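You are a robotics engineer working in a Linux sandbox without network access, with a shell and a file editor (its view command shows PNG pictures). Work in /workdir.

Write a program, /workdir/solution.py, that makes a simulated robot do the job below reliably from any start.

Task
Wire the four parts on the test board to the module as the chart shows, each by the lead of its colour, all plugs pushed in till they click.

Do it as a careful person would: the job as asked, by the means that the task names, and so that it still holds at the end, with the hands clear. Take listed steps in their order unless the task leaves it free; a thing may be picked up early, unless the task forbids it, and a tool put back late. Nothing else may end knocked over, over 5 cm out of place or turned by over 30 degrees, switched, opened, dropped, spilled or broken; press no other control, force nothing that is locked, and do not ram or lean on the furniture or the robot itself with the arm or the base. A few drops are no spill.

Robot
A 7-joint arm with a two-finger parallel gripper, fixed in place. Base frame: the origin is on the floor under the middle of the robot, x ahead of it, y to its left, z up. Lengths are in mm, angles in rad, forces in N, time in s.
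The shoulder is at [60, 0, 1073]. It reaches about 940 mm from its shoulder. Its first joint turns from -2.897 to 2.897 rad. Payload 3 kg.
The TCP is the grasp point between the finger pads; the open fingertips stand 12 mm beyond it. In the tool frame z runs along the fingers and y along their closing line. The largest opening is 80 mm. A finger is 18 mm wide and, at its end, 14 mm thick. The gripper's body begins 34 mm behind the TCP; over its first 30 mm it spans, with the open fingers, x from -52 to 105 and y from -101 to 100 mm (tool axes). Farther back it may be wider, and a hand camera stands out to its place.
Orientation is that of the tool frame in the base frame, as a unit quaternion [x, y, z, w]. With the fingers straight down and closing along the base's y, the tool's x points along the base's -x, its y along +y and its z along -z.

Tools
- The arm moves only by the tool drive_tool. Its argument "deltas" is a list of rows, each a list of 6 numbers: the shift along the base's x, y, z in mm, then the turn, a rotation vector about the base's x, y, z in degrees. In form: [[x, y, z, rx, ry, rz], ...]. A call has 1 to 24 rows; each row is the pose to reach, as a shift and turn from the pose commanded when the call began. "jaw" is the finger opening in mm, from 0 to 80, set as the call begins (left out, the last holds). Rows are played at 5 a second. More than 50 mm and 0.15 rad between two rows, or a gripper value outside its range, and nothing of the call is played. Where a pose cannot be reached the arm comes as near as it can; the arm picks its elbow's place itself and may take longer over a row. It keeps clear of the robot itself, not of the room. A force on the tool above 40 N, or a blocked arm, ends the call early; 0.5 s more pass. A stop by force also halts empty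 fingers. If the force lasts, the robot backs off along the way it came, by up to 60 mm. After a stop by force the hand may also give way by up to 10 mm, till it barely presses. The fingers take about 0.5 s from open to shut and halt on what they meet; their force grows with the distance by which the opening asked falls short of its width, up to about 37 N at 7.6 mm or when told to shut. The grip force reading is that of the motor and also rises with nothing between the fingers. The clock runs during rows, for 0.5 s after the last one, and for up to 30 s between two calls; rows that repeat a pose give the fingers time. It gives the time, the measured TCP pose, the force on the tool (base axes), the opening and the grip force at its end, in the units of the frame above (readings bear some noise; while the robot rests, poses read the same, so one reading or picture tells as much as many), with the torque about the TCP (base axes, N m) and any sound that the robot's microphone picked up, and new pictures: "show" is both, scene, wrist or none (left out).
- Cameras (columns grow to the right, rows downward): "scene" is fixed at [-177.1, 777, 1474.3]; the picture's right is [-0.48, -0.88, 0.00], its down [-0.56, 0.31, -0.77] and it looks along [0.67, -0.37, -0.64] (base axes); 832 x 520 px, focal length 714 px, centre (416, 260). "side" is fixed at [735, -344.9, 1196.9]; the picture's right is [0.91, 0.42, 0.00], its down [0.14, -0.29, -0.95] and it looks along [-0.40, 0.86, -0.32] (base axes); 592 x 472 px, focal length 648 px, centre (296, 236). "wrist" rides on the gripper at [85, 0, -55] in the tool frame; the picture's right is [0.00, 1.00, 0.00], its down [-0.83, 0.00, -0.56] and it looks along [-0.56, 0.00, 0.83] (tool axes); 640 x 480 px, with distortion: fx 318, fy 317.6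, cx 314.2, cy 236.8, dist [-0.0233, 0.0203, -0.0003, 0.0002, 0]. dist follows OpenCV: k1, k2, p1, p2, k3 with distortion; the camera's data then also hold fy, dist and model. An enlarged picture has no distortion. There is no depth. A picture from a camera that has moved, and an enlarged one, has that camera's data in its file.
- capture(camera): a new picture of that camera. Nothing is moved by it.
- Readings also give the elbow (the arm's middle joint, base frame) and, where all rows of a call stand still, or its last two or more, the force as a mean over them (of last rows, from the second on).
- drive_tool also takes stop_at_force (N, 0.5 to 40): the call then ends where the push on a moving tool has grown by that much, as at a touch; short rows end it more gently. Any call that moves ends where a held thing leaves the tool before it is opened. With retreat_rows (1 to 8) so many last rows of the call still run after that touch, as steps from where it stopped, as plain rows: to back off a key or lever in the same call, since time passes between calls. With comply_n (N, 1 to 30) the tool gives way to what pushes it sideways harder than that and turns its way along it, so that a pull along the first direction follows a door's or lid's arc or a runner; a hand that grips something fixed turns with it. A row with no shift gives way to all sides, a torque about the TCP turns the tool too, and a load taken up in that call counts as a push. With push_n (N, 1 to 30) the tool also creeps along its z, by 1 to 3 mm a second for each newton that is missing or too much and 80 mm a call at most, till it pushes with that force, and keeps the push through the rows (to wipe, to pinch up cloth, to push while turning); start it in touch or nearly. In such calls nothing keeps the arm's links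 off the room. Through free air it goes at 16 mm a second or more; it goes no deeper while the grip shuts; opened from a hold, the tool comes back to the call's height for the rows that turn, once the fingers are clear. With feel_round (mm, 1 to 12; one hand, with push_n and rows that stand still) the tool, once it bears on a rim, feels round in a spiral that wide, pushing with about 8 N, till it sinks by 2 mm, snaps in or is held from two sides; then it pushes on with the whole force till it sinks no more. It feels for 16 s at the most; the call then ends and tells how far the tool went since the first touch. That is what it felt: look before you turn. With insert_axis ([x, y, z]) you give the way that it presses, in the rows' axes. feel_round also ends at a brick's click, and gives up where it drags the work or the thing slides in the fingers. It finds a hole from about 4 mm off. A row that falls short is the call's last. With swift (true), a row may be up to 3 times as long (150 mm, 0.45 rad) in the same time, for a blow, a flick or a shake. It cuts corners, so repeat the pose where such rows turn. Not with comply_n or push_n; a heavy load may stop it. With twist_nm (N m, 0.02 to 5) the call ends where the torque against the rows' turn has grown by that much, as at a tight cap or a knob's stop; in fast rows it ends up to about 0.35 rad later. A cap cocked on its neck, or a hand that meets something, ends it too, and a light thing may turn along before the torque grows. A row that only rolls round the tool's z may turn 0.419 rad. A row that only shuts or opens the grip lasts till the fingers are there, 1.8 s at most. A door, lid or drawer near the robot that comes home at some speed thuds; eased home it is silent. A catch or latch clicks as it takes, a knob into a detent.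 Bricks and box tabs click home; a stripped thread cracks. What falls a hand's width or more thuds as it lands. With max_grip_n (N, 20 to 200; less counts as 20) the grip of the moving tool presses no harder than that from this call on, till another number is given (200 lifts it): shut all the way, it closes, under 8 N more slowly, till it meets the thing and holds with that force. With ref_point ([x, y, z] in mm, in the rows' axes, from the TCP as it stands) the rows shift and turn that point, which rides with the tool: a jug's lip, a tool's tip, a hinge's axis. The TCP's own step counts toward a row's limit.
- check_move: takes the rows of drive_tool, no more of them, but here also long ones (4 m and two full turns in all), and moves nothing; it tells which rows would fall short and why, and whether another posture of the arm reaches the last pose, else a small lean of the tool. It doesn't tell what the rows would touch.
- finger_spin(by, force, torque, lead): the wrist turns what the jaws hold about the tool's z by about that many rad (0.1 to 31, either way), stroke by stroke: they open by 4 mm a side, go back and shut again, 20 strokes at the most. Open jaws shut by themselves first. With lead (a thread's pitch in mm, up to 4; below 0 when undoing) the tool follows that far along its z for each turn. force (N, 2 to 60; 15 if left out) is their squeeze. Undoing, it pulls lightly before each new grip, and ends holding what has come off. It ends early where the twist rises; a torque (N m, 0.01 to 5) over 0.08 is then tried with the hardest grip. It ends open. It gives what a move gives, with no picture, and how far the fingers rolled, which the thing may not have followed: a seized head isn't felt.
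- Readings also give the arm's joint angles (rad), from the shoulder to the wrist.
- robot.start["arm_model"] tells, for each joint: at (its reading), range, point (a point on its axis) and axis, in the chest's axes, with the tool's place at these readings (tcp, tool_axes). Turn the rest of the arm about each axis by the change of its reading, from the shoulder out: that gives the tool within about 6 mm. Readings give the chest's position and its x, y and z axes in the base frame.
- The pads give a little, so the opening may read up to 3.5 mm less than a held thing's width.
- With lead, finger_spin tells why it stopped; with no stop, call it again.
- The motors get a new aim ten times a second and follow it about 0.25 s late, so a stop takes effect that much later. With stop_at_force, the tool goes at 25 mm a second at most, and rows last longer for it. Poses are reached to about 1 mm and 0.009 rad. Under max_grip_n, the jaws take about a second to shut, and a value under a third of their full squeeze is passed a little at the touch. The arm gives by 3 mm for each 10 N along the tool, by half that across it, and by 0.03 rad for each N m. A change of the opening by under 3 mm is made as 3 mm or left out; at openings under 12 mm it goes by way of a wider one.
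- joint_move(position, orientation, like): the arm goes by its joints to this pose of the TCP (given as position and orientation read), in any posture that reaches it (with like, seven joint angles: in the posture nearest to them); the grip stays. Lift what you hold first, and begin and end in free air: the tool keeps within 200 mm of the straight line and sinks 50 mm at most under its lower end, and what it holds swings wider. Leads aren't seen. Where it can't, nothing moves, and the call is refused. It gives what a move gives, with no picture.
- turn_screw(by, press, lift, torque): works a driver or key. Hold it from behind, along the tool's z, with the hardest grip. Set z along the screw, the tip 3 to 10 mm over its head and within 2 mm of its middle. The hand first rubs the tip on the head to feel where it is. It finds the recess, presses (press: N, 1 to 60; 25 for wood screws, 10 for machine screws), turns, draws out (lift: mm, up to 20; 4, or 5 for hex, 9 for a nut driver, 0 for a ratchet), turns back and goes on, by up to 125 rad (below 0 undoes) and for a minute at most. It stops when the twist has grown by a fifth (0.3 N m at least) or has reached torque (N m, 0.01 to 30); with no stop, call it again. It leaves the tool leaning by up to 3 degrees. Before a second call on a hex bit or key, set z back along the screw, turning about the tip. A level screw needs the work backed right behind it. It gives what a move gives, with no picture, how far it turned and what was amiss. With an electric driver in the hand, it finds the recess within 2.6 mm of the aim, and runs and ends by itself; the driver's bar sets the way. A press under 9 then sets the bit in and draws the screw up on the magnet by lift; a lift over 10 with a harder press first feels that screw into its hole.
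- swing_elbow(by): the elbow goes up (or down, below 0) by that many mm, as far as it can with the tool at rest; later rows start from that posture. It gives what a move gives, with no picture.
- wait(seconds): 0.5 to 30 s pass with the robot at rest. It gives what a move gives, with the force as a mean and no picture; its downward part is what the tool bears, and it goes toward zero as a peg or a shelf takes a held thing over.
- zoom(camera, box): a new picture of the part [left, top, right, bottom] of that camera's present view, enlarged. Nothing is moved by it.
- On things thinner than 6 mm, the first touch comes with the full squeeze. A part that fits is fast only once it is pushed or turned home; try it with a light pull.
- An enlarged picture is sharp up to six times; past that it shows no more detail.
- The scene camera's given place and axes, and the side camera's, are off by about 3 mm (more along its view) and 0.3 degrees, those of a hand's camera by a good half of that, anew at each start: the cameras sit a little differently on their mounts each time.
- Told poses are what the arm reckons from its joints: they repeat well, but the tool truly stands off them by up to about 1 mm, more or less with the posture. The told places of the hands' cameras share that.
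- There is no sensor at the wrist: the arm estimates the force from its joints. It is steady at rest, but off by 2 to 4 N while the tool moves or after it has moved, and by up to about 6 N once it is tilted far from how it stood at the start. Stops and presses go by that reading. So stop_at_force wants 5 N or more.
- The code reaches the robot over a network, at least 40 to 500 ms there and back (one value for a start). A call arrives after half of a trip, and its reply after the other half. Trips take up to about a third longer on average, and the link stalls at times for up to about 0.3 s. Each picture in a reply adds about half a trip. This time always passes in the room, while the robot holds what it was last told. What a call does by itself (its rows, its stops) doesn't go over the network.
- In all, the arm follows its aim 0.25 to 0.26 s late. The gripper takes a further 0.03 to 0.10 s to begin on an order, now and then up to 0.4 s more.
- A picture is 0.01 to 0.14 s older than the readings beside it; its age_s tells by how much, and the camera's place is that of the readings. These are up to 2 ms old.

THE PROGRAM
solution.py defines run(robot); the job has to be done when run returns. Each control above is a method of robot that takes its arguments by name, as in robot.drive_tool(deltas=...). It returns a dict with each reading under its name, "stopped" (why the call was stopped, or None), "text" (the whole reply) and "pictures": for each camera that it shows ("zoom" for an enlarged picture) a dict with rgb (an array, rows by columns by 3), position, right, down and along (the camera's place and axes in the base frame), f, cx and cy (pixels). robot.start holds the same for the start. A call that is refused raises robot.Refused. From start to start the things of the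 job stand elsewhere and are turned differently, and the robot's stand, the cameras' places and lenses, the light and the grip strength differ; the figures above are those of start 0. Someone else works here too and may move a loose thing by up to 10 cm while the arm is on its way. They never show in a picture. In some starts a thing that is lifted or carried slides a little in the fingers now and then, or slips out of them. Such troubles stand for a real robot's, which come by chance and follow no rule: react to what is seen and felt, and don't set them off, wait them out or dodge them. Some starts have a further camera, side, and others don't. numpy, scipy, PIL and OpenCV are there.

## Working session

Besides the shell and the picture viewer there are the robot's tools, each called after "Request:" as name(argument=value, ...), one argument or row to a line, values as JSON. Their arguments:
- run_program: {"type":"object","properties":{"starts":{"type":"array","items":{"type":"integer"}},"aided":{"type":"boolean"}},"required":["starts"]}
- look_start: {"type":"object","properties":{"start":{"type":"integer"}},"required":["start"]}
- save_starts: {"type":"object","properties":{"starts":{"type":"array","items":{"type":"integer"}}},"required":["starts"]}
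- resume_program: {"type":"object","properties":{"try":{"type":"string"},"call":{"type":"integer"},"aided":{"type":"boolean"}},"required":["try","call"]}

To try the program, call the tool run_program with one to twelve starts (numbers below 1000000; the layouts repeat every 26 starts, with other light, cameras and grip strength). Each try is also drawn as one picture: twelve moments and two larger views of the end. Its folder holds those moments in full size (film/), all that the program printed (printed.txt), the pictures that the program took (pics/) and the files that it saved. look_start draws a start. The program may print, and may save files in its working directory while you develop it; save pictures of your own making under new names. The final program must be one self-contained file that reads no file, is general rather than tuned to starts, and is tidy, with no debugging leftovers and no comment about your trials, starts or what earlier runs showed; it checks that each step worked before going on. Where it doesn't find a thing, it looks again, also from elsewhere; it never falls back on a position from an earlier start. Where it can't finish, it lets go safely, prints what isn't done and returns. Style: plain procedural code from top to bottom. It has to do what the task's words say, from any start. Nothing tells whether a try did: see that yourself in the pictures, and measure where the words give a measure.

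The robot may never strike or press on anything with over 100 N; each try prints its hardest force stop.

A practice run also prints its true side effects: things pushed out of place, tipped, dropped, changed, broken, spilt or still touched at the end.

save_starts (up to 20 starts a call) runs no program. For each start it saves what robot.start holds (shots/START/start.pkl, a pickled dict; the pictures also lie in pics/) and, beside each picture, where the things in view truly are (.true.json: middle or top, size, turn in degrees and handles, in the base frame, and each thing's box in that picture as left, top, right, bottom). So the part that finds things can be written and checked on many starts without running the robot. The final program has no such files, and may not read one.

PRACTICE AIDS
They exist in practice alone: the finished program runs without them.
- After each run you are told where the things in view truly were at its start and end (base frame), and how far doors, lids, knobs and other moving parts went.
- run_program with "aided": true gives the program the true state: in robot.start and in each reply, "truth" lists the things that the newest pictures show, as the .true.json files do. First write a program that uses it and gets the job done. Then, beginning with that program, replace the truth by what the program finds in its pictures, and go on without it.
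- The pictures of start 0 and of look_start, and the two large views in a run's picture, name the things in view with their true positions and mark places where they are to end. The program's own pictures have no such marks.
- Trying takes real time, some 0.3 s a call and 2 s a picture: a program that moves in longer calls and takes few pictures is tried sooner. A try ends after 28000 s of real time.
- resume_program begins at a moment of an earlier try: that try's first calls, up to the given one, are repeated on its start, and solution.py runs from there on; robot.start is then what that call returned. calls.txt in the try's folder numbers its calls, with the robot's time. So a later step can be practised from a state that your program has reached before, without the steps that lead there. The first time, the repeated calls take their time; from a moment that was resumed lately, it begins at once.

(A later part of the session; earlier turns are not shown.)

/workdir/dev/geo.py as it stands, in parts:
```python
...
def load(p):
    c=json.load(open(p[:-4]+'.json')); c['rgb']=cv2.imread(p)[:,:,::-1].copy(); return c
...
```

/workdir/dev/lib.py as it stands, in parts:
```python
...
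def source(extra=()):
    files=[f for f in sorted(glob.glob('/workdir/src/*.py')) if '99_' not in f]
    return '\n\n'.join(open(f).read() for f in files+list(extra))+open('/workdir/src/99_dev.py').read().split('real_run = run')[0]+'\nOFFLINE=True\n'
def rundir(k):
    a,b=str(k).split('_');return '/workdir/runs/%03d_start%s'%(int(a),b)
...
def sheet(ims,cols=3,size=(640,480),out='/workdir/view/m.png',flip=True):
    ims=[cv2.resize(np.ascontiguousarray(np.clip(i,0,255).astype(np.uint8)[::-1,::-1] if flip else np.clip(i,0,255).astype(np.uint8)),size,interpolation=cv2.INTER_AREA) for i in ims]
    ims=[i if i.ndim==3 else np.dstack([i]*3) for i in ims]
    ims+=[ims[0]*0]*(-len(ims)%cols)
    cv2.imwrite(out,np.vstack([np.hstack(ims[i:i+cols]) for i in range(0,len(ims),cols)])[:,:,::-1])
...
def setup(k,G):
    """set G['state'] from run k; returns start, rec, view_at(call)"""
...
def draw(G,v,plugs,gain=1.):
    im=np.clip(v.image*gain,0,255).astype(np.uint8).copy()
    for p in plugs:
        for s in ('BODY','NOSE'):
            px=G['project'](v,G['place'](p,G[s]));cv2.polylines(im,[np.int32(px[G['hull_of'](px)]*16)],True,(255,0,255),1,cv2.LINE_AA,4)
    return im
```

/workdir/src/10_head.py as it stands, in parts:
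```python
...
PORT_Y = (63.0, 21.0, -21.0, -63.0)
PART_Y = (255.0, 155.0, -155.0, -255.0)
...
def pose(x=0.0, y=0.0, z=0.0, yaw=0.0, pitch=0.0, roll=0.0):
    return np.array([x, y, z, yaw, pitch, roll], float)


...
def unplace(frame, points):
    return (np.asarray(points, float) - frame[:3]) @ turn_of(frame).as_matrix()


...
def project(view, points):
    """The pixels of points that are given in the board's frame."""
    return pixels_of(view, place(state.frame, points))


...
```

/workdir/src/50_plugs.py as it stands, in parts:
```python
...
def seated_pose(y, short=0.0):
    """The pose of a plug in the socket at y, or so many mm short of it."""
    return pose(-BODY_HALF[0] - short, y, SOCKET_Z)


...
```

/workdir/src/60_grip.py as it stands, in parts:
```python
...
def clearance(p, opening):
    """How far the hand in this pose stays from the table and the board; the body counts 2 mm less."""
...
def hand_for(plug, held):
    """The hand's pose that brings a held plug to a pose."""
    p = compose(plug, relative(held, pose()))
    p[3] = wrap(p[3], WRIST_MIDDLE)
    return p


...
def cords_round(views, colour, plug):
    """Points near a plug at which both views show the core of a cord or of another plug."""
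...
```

View /workdir/view/m.png

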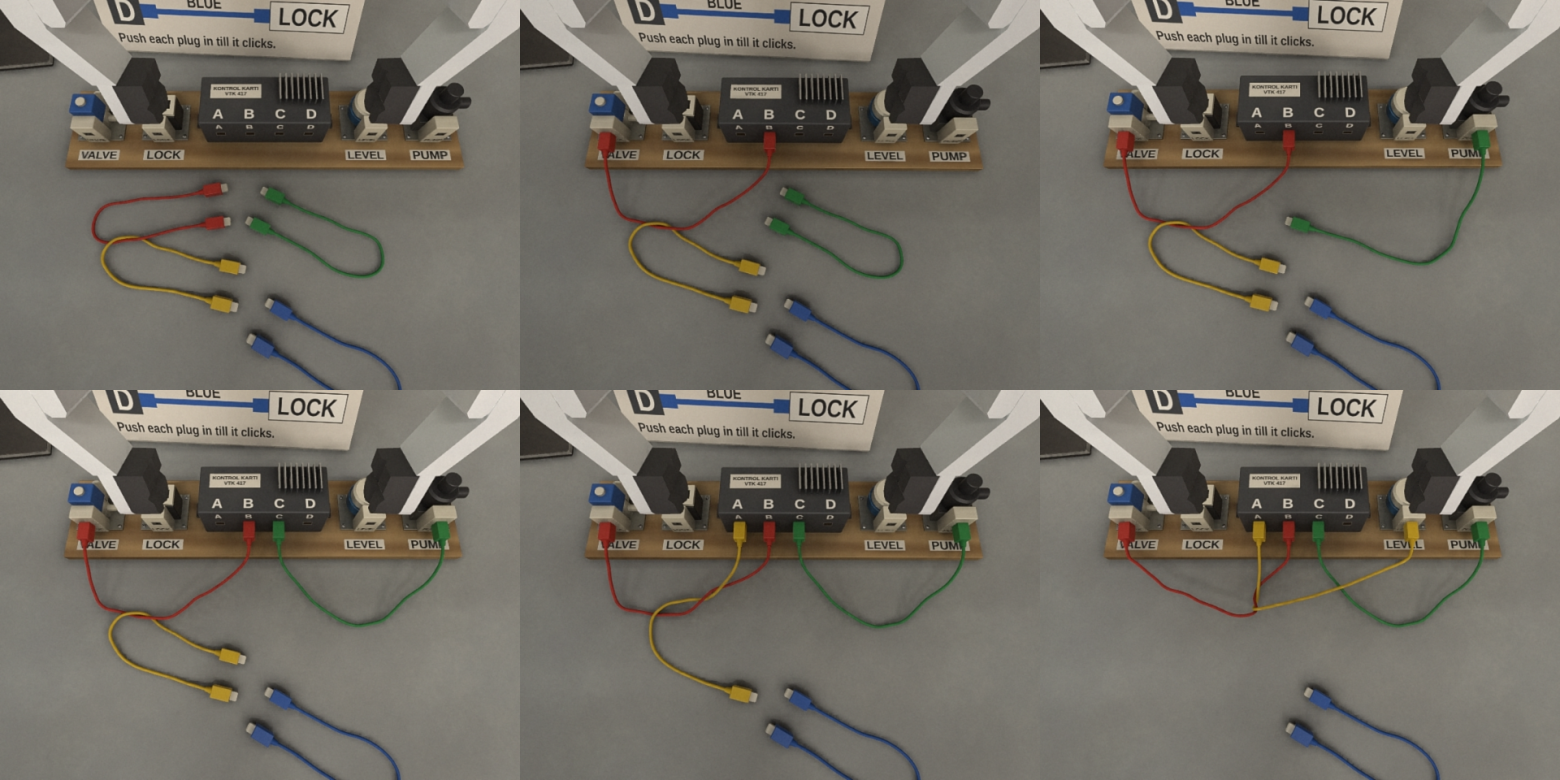

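```bash
cd /workdir && cat > /tmp/a.py <<'E'
import sys,pickle;sys.path.insert(0,'/workdir/dev');from lib import *
for k in ('10_10','10_0','10_15'):
    s,rec=pickle.load(open(rundir(k)+'/rec.pkl','rb'))
    print(k,s['joint angles'])
    for c,(n,a,r) in enumerate(rec,1):
        if 'position' in r and r['position'][2]>1000: print(c,r['joint angles'],r['elbow'])
for k in ('10_0','10_3','10_7','10_10','10_15','10_21'):
    s,rec=pickle.load(open(rundir(k)+'/rec.pkl','rb'))
    J=np.array([r['joint angles'] for n,a,r in rec if 'joint angles' in r]);print(k,J.min(0),J.max(0),min(r['elbow'][2] for n,a,r in rec if 'elbow' in r))
    for c,(n,a,r) in enumerate(rec,1):
        for key in r:
            if key.startswith('out of') or key.startswith('would'): print('  ',c,n,str(r[key])[:140])
E
python3 /tmp/a.py; head -20 runs/010_start15/log.txt | cut -c1-170; awk '$1>=20 && $1<=50' runs/010_start7/log.txt | grep -E " aim |pushed|grip" | cut -c1-170
```

```text
10_10 [0.424, -0.682, 0.017, 2.707, 0.012, 1.117, 0.431]
1 [0.703, -0.335, 0.08, 2.491, 0.049, 0.463, -0.026] [35.9, -12.0, 1398.1]
3 [0.688, 0.154, 0.098, 1.909, -0.012, 1.429, 0.009] [155.0, 87.9, 1373.0]
11 [0.571, -0.351, 0.199, 2.496, 0.15, 0.469, -0.122] [23.9, -4.0, 1398.0]
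13 [0.534, 0.147, 0.248, 1.92, -0.035, 1.426, 0.012] [157.9, 81.1, 1374.0]
15 [0.534, 0.147, 0.248, 1.922, -0.035, 1.424, 0.012] [157.1, 80.7, 1373.9]
35 [0.452, 0.15, 0.337, 1.92, -0.049, 1.428, 0.024] [159.9, 79.0, 1373.9]
50 [0.604, 0.148, 0.175, 1.916, -0.023, 1.429, 0.002] [156.0, 83.9, 1374.0]
70 [0.407, 0.155, 0.386, 1.918, -0.058, 1.429, 0.03] [161.9, 77.9, 1373.2]
90 [0.581, 0.147, 0.199, 1.92, -0.03, 1.426, 0.01] [156.0, 83.1, 1374.2]
110 [0.962, 0.147, -0.199, 1.92, 0.019, 1.426, -0.033] [145.0, 93.9, 1374.1]
130 [0.801, 0.141, -0.033, 1.922, 0.002, 1.424, -0.019] [149.9, 89.0, 1374.0]
150 [1.114, 0.154, -0.36, 1.918, 0.038, 1.428, -0.049] [140.9, 99.0, 1373.1]
170 [1.48, 0.197, -0.754, 1.913, 0.112, 1.438, -0.11] [127.1, 115.2, 1371.0]
187 [2.693, -1.07, -1.461, 1.845, -0.85, 1.813, 0.651] [342.1, -45.0, 1232.1]
10_0 [0.143, -0.517, 0.012, 2.571, 0.005, 1.089, 0.15]
1 [0.482, -0.166, 0.445, 2.299, -0.01, 0.475, 0.154] [62.9, 41.8, 1397.1]
3 [0.532, 0.367, 0.447, 1.649, -0.094, 1.503, 0.209] [199.9, 122.9, 1341.0]
11 [0.436, -0.19, 0.511, 2.316, 0.005, 0.48, 0.176] [53.1, 40.9, 1397.0]
13 [0.487, 0.358, 0.515, 1.677, -0.103, 1.494, 0.246] [198.1, 119.0, 1343.9]
15 [0.485, 0.361, 0.515, 1.672, -0.098, 1.496, 0.241] [199.0, 119.0, 1343.1]
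32 [0.492, 0.358, 0.508, 1.674, -0.098, 1.496, 0.237] [198.1, 119.9, 1344.0]
52 [0.602, 0.337, 0.379, 1.679, -0.058, 1.491, 0.209] [189.0, 125.2, 1345.9]
72 [0.764, 0.321, 0.19, 1.679, -0.002, 1.487, 0.173] [177.0, 133.9, 1346.9]
92 [0.686, 0.326, 0.281, 1.679, -0.026, 1.489, 0.183] [181.9, 130.1, 1346.8]
113 [0.731, 0.325, 0.229, 1.679, -0.016, 1.491, 0.18] [179.2, 132.0, 1346.9]
133 [1.119, 0.321, -0.215, 1.679, 0.106, 1.491, 0.091] [152.9, 151.0, 1346.9]
150 [1.354, 0.356, -0.49, 1.67, 0.192, 1.511, 0.024] [136.0, 166.1, 1343.9]
170 [1.169, 0.33, -0.272, 1.674, 0.12, 1.499, 0.073] [149.9, 155.0, 1345.9]
190 [1.555, 0.408, -0.737, 1.669, 0.281, 1.527, -0.037] [118.0, 181.0, 1339.0]
207 [1.883, 0.674, -1.227, 1.644, 0.569, 1.641, -0.237] [66.9, 232.1, 1303.2]
224 [1.901, 0.709, -1.267, 1.639, 0.602, 1.66, -0.262] [62.1, 237.9, 1297.0]
260 [1.871, 0.653, -1.204, 1.646, 0.553, 1.63, -0.227] [70.3, 228.8, 1306.0]
10_15 [0.131, -0.143, 0.012, 2.346, 0.003, 0.939, 0.141]
1 [0.548, -0.393, 0.264, 2.529, 0.162, 0.475, -0.068] [7.9, -6.1, 1395.0]
3 [0.503, 0.117, 0.311, 1.963, -0.021, 1.415, 0.063] [148.7, 77.9, 1378.1]
13 [0.361, -0.401, 0.405, 2.513, 0.333, 0.492, -0.26] [-2.1, 11.9, 1394.1]
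15 [0.272, 0.131, 0.515, 1.958, -0.063, 1.412, 0.035] [157.9, 70.0, 1376.9]
23 [0.22, -0.4, 0.55, 2.484, 0.431, 0.506, -0.319] [-6.1, 29.0, 1391.1]
25 [0.122, 0.188, 0.691, 1.915, -0.106, 1.435, 0.072] [174.0, 67.0, 1372.1]
27 [0.12, 0.188, 0.691, 1.915, -0.105, 1.435, 0.072] [174.0, 67.0, 1372.1]
44 [1.244, 0.166, -0.497, 1.916, 0.065, 1.429, -0.07] [137.0, 104.0, 1372.9]
64 [1.414, 0.185, -0.679, 1.915, 0.093, 1.433, -0.093] [130.1, 112.0, 1372.0]
84 [1.726, 0.267, -1.03, 1.913, 0.19, 1.445, -0.173] [110.9, 134.2, 1366.9]
104 [1.447, 0.192, -0.714, 1.915, 0.105, 1.435, -0.101] [129.1, 114.1, 1371.0]
125 [1.22, 0.162, -0.473, 1.918, 0.061, 1.426, -0.063] [138.0, 102.9, 1372.9]
145 [1.059, 0.15, -0.302, 1.92, 0.037, 1.424, -0.04] [143.0, 96.9, 1373.9]
165 [0.742, 0.148, 0.031, 1.913, -0.009, 1.431, -0.007] [153.1, 89.0, 1372.9]
185 [1.232, 0.162, -0.482, 1.92, 0.056, 1.428, -0.063] [137.1, 102.9, 1372.9]
221 [1.895, 0.387, -1.248, 1.908, 0.307, 1.471, -0.267] [87.9, 160.8, 1356.1]
10_0 [ 0.227 -0.19  -1.267  1.103 -0.674  0.113 -2.852] [2.243 1.197 0.593 2.901 0.969 1.66  2.082] 1140.0
10_3 [ 0.298 -0.035 -0.81   0.808 -0.452  0.262 -2.496] [1.595 1.175 0.405 2.674 0.85  1.597 1.703] 1119.1
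10_7 [ 0.487 -0.023 -0.742  0.513 -0.517  0.246 -2.1  ] [1.719 1.33  0.454 2.712 0.806 1.611 1.958] 1071.1
10_10 [ 0.3   -1.728 -2.389  1.696 -1.742  0.113 -1.883] [2.859 0.768 0.513 2.986 0.852 1.813 2.042] 1019.8
   181 drive_tool row 15 (row 15: joint 1, 2 at its end (1 is at the shoulder); short by 9.0 mm and 0.052 rad)
   198 drive_tool row 8 (row 8: joint 1, 2 at its end (1 is at the shoulder); short by 4.0 mm and 0.035 rad)
   200 drive_tool row 1 (row 1: joint 1, 2 at its end (1 is at the shoulder); short by 15.0 mm and 0.105 rad)
   201 drive_tool row 4 (row 4: joint 1, 2 at its end (1 is at the shoulder); short by 4.0 mm and 0.017 rad)
10_15 [ 0.12  -0.401 -1.248  1.609 -0.452  0.089 -2.754] [2.098 0.941 0.691 2.985 0.906 1.471 2.072] 1216.1
10_21 [ 0.316 -0.346 -0.845  1.445 -0.925  0.056 -2.107] [1.731 0.904 0.548 3.028 0.646 1.452 2.07 ] 1209.2
  0   0.0 board [496.  448.  740.   43.8] 0.79
  1   4.2    play 10 {'jaw': 80.0} -> [-120.1   -0.   379.9   -0.3  -29.9    0.2] F [-1.   1.4 -1.8] gap 79.90 None None
  3   6.7    play 8 {'jaw': 80.0} -> [-120.2    0.1  299.6   -0.2   20.    -0.2] F [-0.6  4.6  0.2] gap 79.90 None None
  4   6.7 camera shift [ 2.5  0.  -2.2] 1.66 1.67 0.08
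  5   8.9    play 7 {'jaw': 80.0} -> [-14.7   0.3 105.2  -0.1   0.2   0.1] F [-1.6  1.7 -1.6] gap 79.90 None None
  7  10.2    play 2 {'jaw': 80.0} -> [ -0.3  -0.6 135.4   0.1   0.    0. ] F [-0.1  1.9 -2.3] gap 79.90 None None
  9  12.6    play 7 {'jaw': 80.0} -> [-15.3 204.8 104.5  -0.1   0.    0. ] F [1.  2.9 0.2] gap 79.90 None None
 10  12.6 sockets [515.  445.2 739.9  44.9   0.    0. ] 0.05
 11  15.9    play 12 {'jaw': 80.0} -> [ -15.3 -205.6  104.9    0.2   -0.     0.4] F [-1.5  1.8 -0.9] gap 79.90 None None
 12  15.9 sockets [515.2 445.4 740.   45.1   0.    0. ] 0.10
 12  15.9 board [512.  436.  740.   44.8] 0.77
 13  20.5    play 10 {'jaw': 80.0} -> [-119.9   -0.   380.     0.   -30.    -0.1] F [-0.9  1.7 -0.6] gap 79.90 None None
 15  22.9    play 8 {'jaw': 80.0} -> [-120.     0.2  300.1   -0.1   19.6   -0.2] F [-0.4  2.2  0.1] gap 79.90 None None
 16  22.9 camera shift [ 2.5  0.  -2.2] 1.66 1.67 0.08
 17  25.1    play 7 {'jaw': 80.0} -> [-15.3   0.5 104.4  -0.    0.   -0.1] F [-1.2  4.2  0.3] gap 79.90 None None
 18  25.1 sockets [515.3 445.2 740.   45.    0.    0. ] 0.06
 19  27.5    play 7 {'jaw': 80.0} -> [-14.5 205.1 105.2  -0.2   0.   -0.1] F [ 0.1  1.9 -0.6] gap 79.90 None None
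 20  27.5 sockets [515.2 445.2 740.1  44.9   0.    0. ] 0.14
 21  30.9    play 12 {'jaw': 80.0} -> [ -15.  -204.9  104.8    0.1    0.     0. ] F [ 0.7  2.3 -0.9] gap 79.90 None None
 22  30.9 sockets [515.3 445.4 740.1  45.    0.    0. ] 0.20
 21  27.7 grip [-79.3 -77.3  19.8  90.6   1.6 -14.3] 24.10 [  3.    0.  -12.8   0.    0.    0. ]
 27  38.7 aim [  2.7   0.  -14.   -0.5  -0.3   8.3] socket [ 0.  -0.1 -0. ]
 29  42.1 pushed: short 6.12 push 8.56 off [-0.5  0.3 -0.2 -0.   0.1] clicked False
 30  43.5 pushed: short 4.35 push 14.64 off [-0.4  0.1 -0.3  0.2  0.1] clicked False
 31  44.9 pushed: short 3.08 push 23.26 off [-0.5 -0.  -0.4  0.7  0.4] clicked False
 32  46.1 pushed: short 1.52 push 24.82 off [-0.7 -0.2 -0.1  1.   0.4] clicked False
 33  47.3 pushed: short 0.32 push 25.46 off [-0.6 -0.2 -0.1  0.9  0.5] clicked False
 34  48.3 pushed: short -1.23 push 26.16 off [-0.6 -0.4 -0.1  1.1  0.4] clicked False
 35  49.3 pushed: short -2.29 push 25.81 off [-0.5 -0.6 -0.1  1.1  0.4] clicked False
 39  52.7 aim [  7.7   0.4 -16.1  -0.4  -1.8   5.6] socket [0.  0.2 0. ]
 41  55.9 pushed: short 5.78 push 7.07 off [-0.1 -0.3 -0.3  0.3 -0. ] clicked False
 42  57.3 pushed: short 3.73 push 13.72 off [-0.2 -0.1 -0.3  0.4 -0. ] clicked False
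 43  58.7 pushed: short -1.15 push 10.82 off [-0.5  0.1 -0.3  0.4 -0. ] clicked True
```

```bash
cd /workdir && for a in 0:195:202 0:212:219 0:138:145 3:154:161 21:170:177 10:175:182 0:20:27 15:32:39 3:40:47 3:57:64; do IFS=: read s c d <<< $a; echo == $a; awk -v c=$c -v d=$d '$1>=c && $1<=d' runs/010_start$s/log.txt | grep -E " plug |plan|check|grip|lay| aim" | cut -c1-190; done
```

```text
== 0:195:202
195 304.2 plug blue [-268.  -103.6    7.7  123.7    1.    -0.1] for 155.00
196 304.2    check {'stopped': None, 'every row is in reach': ''}
196 304.2     plan 8.00 (-3, 0, 0, 0, 0) 8.00 0
196 304.2 grip [-266.4 -106.    15.7  123.7    1.    -0.1] 22.00 [ 3.  0. -8.  0.  0.  0.]
197 306.2    play 2 {'jaw': 22.0} -> [-266.6 -105.2   44.2  123.4    0.8    0. ] F [0.2 1.3 1.7] gap 21.80 None None
198 308.6    play 9 {'stop_at_force': 9} -> [-266.5 -106.    15.8  123.4    1.4   -0.3] F [-1.3 -1.6  1. ] gap 21.80 None None
199 310.1    play 3 {'jaw': 0.0} -> [-266.5 -106.1   15.8  123.5    1.4   -0.3] F [-0.7 -1.4  0.8] gap 15.10 None None
200 311.8    play 5 {} -> [-267.1 -105.3   74.6  123.5    0.1    0.2] F [0.6 1.1 0. ] gap 15.10 None None
201 316.4    play 20 {} -> [-42.3 154.9  50.2   0.3  -0.3   0.2] F [-1.9 -0.6  0.7] gap 15.10 None None
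202 316.4 aim [ 3.2  0.  -8.8  0.2 -3.9 -0.8] socket [ 0.  -0.5 -0.6]
202 316.4 lay down at [-146.7   96.3   18.6   79.8    0.     0. ]
== 0:212:219
212 334.0 plug blue [-145.6  100.1    6.6   74.2    0.4   -1. ] for 155.00
213 334.0    check {'stopped': None, 'every row is in reach': ''}
213 334.0     plan 8.00 (-3, 0, 0, 0, 0) 8.00 0
213 334.0 grip [-146.5   97.3   14.6   74.2    0.4   -1. ] 22.00 [ 3.  0. -8.  0.  0.  0.]
214 336.1    play 2 {'jaw': 22.0} -> [-146.1   97.3   42.8   74.4    0.2   -1. ] F [-2.1  0.1  1.1] gap 22.00 None None
215 338.5    play 9 {'stop_at_force': 9} -> [-146.4   97.9   14.8   74.5    0.2   -1. ] F [-0.1  0.4  1.8] gap 22.00 None None
216 340.0    play 3 {'jaw': 0.0} -> [-146.4   97.8   14.7   74.     0.2   -1. ] F [-0.2 -0.4  1.7] gap 15.10 None None
217 341.7    play 5 {} -> [-147.1   97.7   74.9   74.     0.    -0.2] F [-0.9 -1.1  0.3] gap 15.10 None None
218 344.9    play 13 {} -> [-42.3 154.8  50.2   0.4   0.    0.3] F [-1.8 -2.1  2. ] gap 15.10 None None
219 344.9 aim [ 1.8 -0.1 -8.  -0.2 -5.8  0.2] socket [ 0.  -0.5 -0.5]
219 344.9 lay down at [-192.5   87.7   18.2  100.2    0.     0. ]
== 0:138:145
138 211.6 plug yellow [-249.5   42.     7.8 -120.2    0.7    0.6] for -155.00
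139 211.6    check {'stopped': None, 'every row is in reach': ''}
139 211.6     plan 8.00 (-3, 0, 0, 0, 0) 8.00 0
139 211.6 grip [-248.1   44.6   15.8 -120.2    0.7    0.6] 22.00 [ 3.  0. -8.  0.  0.  0.]
140 213.6    play 2 {'jaw': 22.0} -> [-247.8   44.2   43.9 -120.1    0.5    0.3] F [-1.5 -1.2 -0.1] gap 21.80 None None
141 216.1    play 9 {'stop_at_force': 9} -> [-248.1   44.2   16.  -120.1    0.9    0.6] F [-0.1 -0.7  1.7] gap 21.80 None None
142 217.6    play 3 {'jaw': 0.0} -> [-248.1   44.2   16.1 -120.1    0.9    0.6] F [-0.  -1.3  1.4] gap 15.10 None None
143 219.2    play 5 {} -> [-248.5   44.7   75.3 -120.1    0.2    0. ] F [-1.8 -0.5 -0.4] gap 15.10 None None
144 223.9    play 20 {} -> [ -41.8 -154.4   49.9   -0.1   -0.     0.1] F [-0.9  0.1  1. ] gap 15.10 None None
145 223.9 aim [ 2.1 -0.1 -9.  -0.3 -2.6 -0.1] socket [ 0.  -0.3 -0.4]
145 223.9 lay down at [-170.   -94.    18.6  -89.7    0.     0. ]
== 3:154:161
154 241.9 plug blue [-260.5  -81.4    7.1  119.9    0.6   -0.2] for 155.00
155 241.9    check {'stopped': None, 'every row is in reach': ''}
155 241.9     plan 8.00 (-3, 0, 0, 0, 0) 8.00 0
155 241.9 grip [-259.1  -83.9   15.1  119.9    0.6   -0.2] 22.00 [ 3.  0. -8.  0.  0.  0.]
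156 244.1    play 2 {'jaw': 22.0} -> [-259.7  -82.9   42.8  119.8    0.7    0. ] F [-0.3  0.7 -0.6] gap 21.80 None None
157 246.4    play 8 {'stop_at_force': 9} -> [-258.8  -83.8   15.3  119.8    0.7   -0.1] F [-0.7  0.6 -0.4] gap 21.80 None None
158 247.9    play 3 {'jaw': 0.0} -> [-258.9  -83.9   15.4  119.8    0.7   -0.1] F [ 0.9 -0.2 -2.6] gap 15.20 None None
159 249.6    play 5 {} -> [-259.5  -83.7   75.5  119.8    0.4    0.1] F [ 0.1  0.4 -1.6] gap 15.20 None None
160 254.3    play 19 {} -> [-42.3 155.1  50.4   0.   -0.2  -0.1] F [ 0.4  1.2 -0.6] gap 15.20 None None
161 254.3 aim [ 2.5  0.1 -8.5  0.2 -3.  -0.2] socket [ 0.   0.1 -0.2]
161 254.3 lay down at [-170.    94.    18.1   89.8    0.     0. ]
== 21:170:177
170 257.5 plug blue [-282.3    8.3    7.7  115.6    0.6    0.1] for 155.00
171 257.5    check {'stopped': None, 'every row is in reach': ''}
171 257.5     plan 8.00 (-3, 0, 0, 0, 0) 8.00 0
171 257.5 grip [-281.1    5.6   15.8  115.6    0.6    0.1] 22.00 [ 3.  0. -8.  0.  0.  0.]
172 259.7    play 2 {'jaw': 22.0} -> [-281.     5.9   43.4  115.8    0.6    0. ] F [-0.1 -1.8 -1.1] gap 22.00 None None
173 262.0    play 8 {'stop_at_force': 9} -> [-280.8    6.1   15.5  115.9    0.6    0. ] F [ 0.6 -1.3  1.4] gap 22.00 None None
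174 263.6    play 3 {'jaw': 0.0} -> [-280.8    6.1   15.5  115.5    0.6    0. ] F [-0.1 -1.3  1.2] gap 15.10 None None
175 265.2    play 5 {} -> [-281.2    5.5   74.7  115.5   -0.1    0.4] F [ 0.3 -2.  -1. ] gap 15.10 None None
176 269.8    play 19 {} -> [-41.7 155.   50.1  -0.   -0.1  -0. ] F [-0.5  0.1 -0.4] gap 15.10 None None
177 269.8 aim [ 3.   0.  -9.6  0.1 -6.  -0.3] socket [ 0.   0.  -0.1]
177 269.8 lay down at [-170.    94.    19.8   89.9    0.     0. ]
== 10:175:182
175 261.9 plug blue [-265.9  -71.     6.7  120.8    0.5   -1. ] for 155.00
176 261.9    check {'stopped': None, 'every row is in reach': ''}
176 261.9     plan 8.00 (-3, 0, 0, 0, 0) 8.00 0
176 261.9 grip [-264.5  -73.6   14.7  120.8    0.5   -1. ] 22.00 [ 3.  0. -8.  0.  0.  0.]
177 263.7    play 2 {'jaw': 22.0} -> [-264.8  -74.    42.7  120.6    0.3   -1.1] F [ 1.1 -0.   1.2] gap 22.10 None None
178 266.2    play 9 {'stop_at_force': 9} -> [-265.   -73.4   14.1  120.6    0.3   -1.1] F [-0.2  0.4  1.3] gap 22.10 None None
179 267.6    play 3 {'jaw': 0.0} -> [-265.1  -73.5   14.5  120.6    0.3   -1.1] F [-0.3  0.   2.4] gap 15.30 None None
180 269.3    play 5 {} -> [-265.1  -73.9   74.6  120.7   -0.1    0.2] F [-1.1  0.7  0.1] gap 15.30 None None
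181 273.1    play 20 {} -> [-84.5 121.3  75.8  17.2  -0.   -0.2] F [0.1 1.  0.7] gap 15.30 None None
182 273.1 aim [ 2.9  0.1 -7.3  0.2  0.3  1.8] socket [ 0.  -0.1 -0.5]
182 273.1 lay down at [-170.    94.    16.6   89.8    0.     0. ]
== 0:20:27
 20  29.6 plug red [-77.3  21.3   6.6 -76.6   0.6   1. ] for 255.00
 21  29.6    check {'stopped': None, 'every row is in reach': ''}
 21  29.6     plan 27.15 (-3, 0, 0, 14, 0) 13.60 20
 21  29.6     plan 20.96 (0, 0, 0, 14, 0) 13.60 3
 21  29.6     plan 18.80 (3, 0, 0, 14, 0) 13.60 0
 21  29.6 grip [-80.   17.4  19.7 -76.6   0.6  15. ] 24.10 [ -3.    0.  -13.6   0.    0.    0. ]
 22  32.3    play 4 {'jaw': 24.1} -> [-86.7  15.6  46.6 -76.8   0.6  15.1] F [-1.8  0.5  0.8] gap 24.00 None None
 23  34.5    play 8 {'stop_at_force': 9} -> [-80.3  17.5  19.5 -76.7   0.4  15. ] F [-1.1 -0.1  2.6] gap 24.00 None None
 24  36.0    play 3 {'jaw': 0.0} -> [-80.1  17.4  20.6 -76.7   0.6  15. ] F [-0.6 -0.6  4.4] gap 15.20 None None
 25  37.7    play 5 {} -> [-87.4  15.3  75.4 -76.4   0.1   0.2] F [-0.5 -0.2 -0.2] gap 15.10 None None
 26  41.0    play 13 {} -> [-36.3 255.1  55.2  -0.2   0.   -0.1] F [-1.3  0.1  1. ] gap 15.00 None None
 27  41.0 aim [ -3.6  -0.4 -13.2  -0.1   0.3  -5.3] socket [ 0.  -0.2  0.2]
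 27  41.0 lay down at [-174.4   -3.1   22.9  -74.9    0.     0. ]
== 15:32:39
 32  44.9 plug red [ -73.9  137.3    7.1 -102.3    0.5    0.6] for 255.00
 33  44.9    check {'stopped': None, 'every row is in reach': ''}
 33  44.9     plan 27.03 (-3, 0, 0, 11, 0) 13.60 22
 33  44.9     plan 21.87 (0, 0, 0, 11, 0) 13.60 5
 33  44.9     plan 18.20 (3, 0, 0, 11, 0) 13.60 0
 33  44.9 grip [ -77.2  134.9   20.4 -102.3    0.5   11.6] 23.65 [ -3.    0.  -13.6   0.    0.    0. ]
 34  47.1    play 3 {'jaw': 23.65} -> [ -82.5  135.5   48.  -102.3    0.8   11.6] F [0.1 1.6 0.1] gap 24.10 None None
 35  49.5    play 9 {'stop_at_force': 9} -> [ -77.2  134.9   20.4 -102.2    0.7   11.6] F [1.6 1.2 0.2] gap 24.10 None None
 36  51.0    play 3 {'jaw': 0.0} -> [ -77.2  134.9   20.6 -102.3    0.4   12. ] F [0.8 1.5 0.8] gap 15.90 None None
 37  52.6    play 5 {} -> [ -83.2  136.    74.5 -102.2   -0.1   -0.2] F [ 0.7  2.4 -1.2] gap 15.90 None None
 38  56.4    play 16 {} -> [-36.  255.2  54.7  -0.4   0.   -0.1] F [ 0.8  1.4 -1. ] gap 15.90 None None
 39  56.4 aim [ -4.2  -0.6 -13.1   0.3   0.7 -12.6] socket [ 0.  -0.2  0.2]
 39  56.4 lay down at [-171.5  163.5   23.6 -105.3    0.     0. ]
== 3:40:47
 40  61.4 plug red [-113.3  109.5    6.9  -96.     0.     1. ] for 21.00
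 41  61.4    check {'stopped': None, 'every row is in reach': ''}
 41  61.4     plan 8.00 (-3, 0, 0, 0, 0) 8.00 0
 41  61.4 grip [-113.1  112.5   14.9  -96.     0.     1. ] 22.00 [ 3.  0. -8.  0.  0.  0.]
 42  63.4    play 2 {'jaw': 22.0} -> [-114.2  112.    42.5  -95.8   -0.1    1.1] F [ 0.4  2.6 -0.7] gap 21.80 None None
 43  65.8    play 8 {'stop_at_force': 9} -> [-113.3  112.2   15.1  -95.8   -0.1    1.1] F [-0.9  0.2  0.5] gap 21.80 None None
 44  67.2    play 3 {'jaw': 0.0} -> [-113.3  112.2   15.1  -95.8   -0.1    1.1] F [-0.  -0.3  1.2] gap 15.20 None None
 45  68.9    play 5 {} -> [-114.1  112.5   74.9  -96.1   -0.    -0.1] F [-0.1  2.  -0.5] gap 15.20 None None
 46  72.8    play 16 {} -> [-41.7  20.9  49.6  -0.3  -0.1  -0.1] F [1.6 0.4 0.1] gap 15.20 None None
 47  72.8 aim [  2.5  -0.  -11.5  -0.2 -16.1   0.2] socket [ 0.  -0.3 -0.1]
 47  72.8 lay down at [-100.7  103.2   23.5  -59.8    0.     0. ]
== 3:57:64
 57  90.0 plug red [-97.3  99.2   6.9 -58.3   0.4  -0.2] for 21.00
 58  90.0    check {'stopped': None, 'every row is in reach': ''}
 58  90.0     plan 8.00 (-3, 0, 0, 0, 0) 8.00 0
 58  90.0 grip [-98.9 101.7  14.9 -58.3   0.4  -0.2] 22.00 [ 3.  0. -8.  0.  0.  0.]
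 59  92.1    play 2 {'jaw': 22.0} -> [-98.8 101.1  43.3 -58.3   0.4  -0.2] F [0.7 0.6 1.1] gap 21.80 None None
 60  94.6    play 9 {'stop_at_force': 9} -> [-98.9 101.6  14.8 -58.3   0.4  -0.2] F [1.5 0.2 1.1] gap 21.80 None None
 61  96.1    play 3 {'jaw': 0.0} -> [-99.  101.6  14.8 -58.5   0.4  -0.2] F [ 1.6  0.1 -0.6] gap 15.20 None None
 62  97.8    play 5 {} -> [-98.7 101.9  74.8 -58.3  -0.1  -0.2] F [ 0.   0.6 -0.9] gap 15.20 None None
 63 100.7    play 11 {} -> [-42.   21.5  49.4  -0.2  -0.    0.1] F [-0.8 -0.3  0.4] gap 15.20 None None
 64 100.7 aim [ 2.4 -0.1 -8.  -0.2 -4.2 -0. ] socket [ 0.   0.  -0.2]
 64 100.7 lay down at [-146.7   95.7   17.9  -79.8    0.     0. ]
```

```bash
cd /workdir && cat > /tmp/a.py <<'E'
import sys;sys.path.insert(0,'/workdir/dev');from lib import *
exec(source(),globals())
start,rec,L,view_at=setup('10_0',globals())
for y in PORT_Y+PART_Y:
    print(y,[round(clearance(hand_for(seated_pose(y),pose(3,0,-8,0,p)),18),1) for p in (-15,-10,-5,-3,0,5,10,15,25,35)])
v=[view_at(18),view_at(20)]
plug=pose(-77.3,21.3,6.6,-76.6,.6,1)
c=cords_round(v,'red',plug);print(len(c));print(np.unique(np.round(unplace(plug,c)/4)*4,axis=0))
ims=[]
for w in v:
    im=draw(globals(),w,[plug]);
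    for p in project(w,c): cv2.circle(im,(int(p[0]),int(p[1])),1,(0,255,255),-1)
    ims.append(im)
sheet(ims,2)
E
python3 /tmp/a.py | tr '\n' ' ' | sed 's/\] \([-0-9]\)/]\n\1/g'; ls runs/010_start15/film
```

```text
63.0 [np.float64(-7.2), np.float64(-4.5), np.float64(-1.5), np.float64(-0.1), np.float64(2.0), np.float64(6.1), np.float64(6.4), np.float64(6.2), np.float64(5.9), np.float64(5.8)]
21.0 [np.float64(-7.2), np.float64(-4.5), np.float64(-1.5), np.float64(-0.1), np.float64(2.0), np.float64(6.1), np.float64(6.4), np.float64(6.2), np.float64(5.9), np.float64(5.8)]
-21.0 [np.float64(-7.2), np.float64(-4.5), np.float64(-1.5), np.float64(-0.1), np.float64(2.0), np.float64(6.1), np.float64(6.4), np.float64(6.2), np.float64(5.9), np.float64(5.8)]
-63.0 [np.float64(-7.2), np.float64(-4.5), np.float64(-1.5), np.float64(-0.1), np.float64(2.0), np.float64(6.1), np.float64(6.4), np.float64(6.2), np.float64(5.9), np.float64(5.8)]
255.0 [np.float64(-8.0), np.float64(-8.0), np.float64(-3.4), np.float64(-1.6), np.float64(1.0), np.float64(5.1), np.float64(6.4), np.float64(6.2), np.float64(5.9), np.float64(5.8)]
155.0 [np.float64(-8.0), np.float64(-8.0), np.float64(-3.4), np.float64(-1.6), np.float64(1.0), np.float64(5.1), np.float64(6.4), np.float64(6.2), np.float64(5.9), np.float64(5.8)]
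-155.0 [np.float64(-8.0), np.float64(-8.0), np.float64(-3.4), np.float64(-1.6), np.float64(1.0), np.float64(5.1), np.float64(6.4), np.float64(6.2), np.float64(5.9), np.float64(5.8)]
-255.0 [np.float64(-8.0), np.float64(-8.0), np.float64(-3.4), np.float64(-1.6), np.float64(1.0), np.float64(5.1), np.float64(6.4), np.float64(6.2), np.float64(5.9), np.float64(5.8)]
54 [[-24. -32.  32.]  [-24. -28.  36.]  [-20. -32.  28.]  [-20. -32.  32.]  [-20. -28.  32.]  [-20. -28.  36.]  [-16. -32.  24.]  [-16. -32.  28.]  [-16. -32.  32.]  [-16. -32.  36.]  [-12. -32.  24.]  [-12. -32.  28.]  [-12. -32.  32.]] 00_0s.png
01_20s.png
02_50s.png
03_69s.png
04_86s.png
05_105s.png
06_135s.png
07_162s.png
08_192s.png
09_226s.png
10_279s.png
11_318s.png
```

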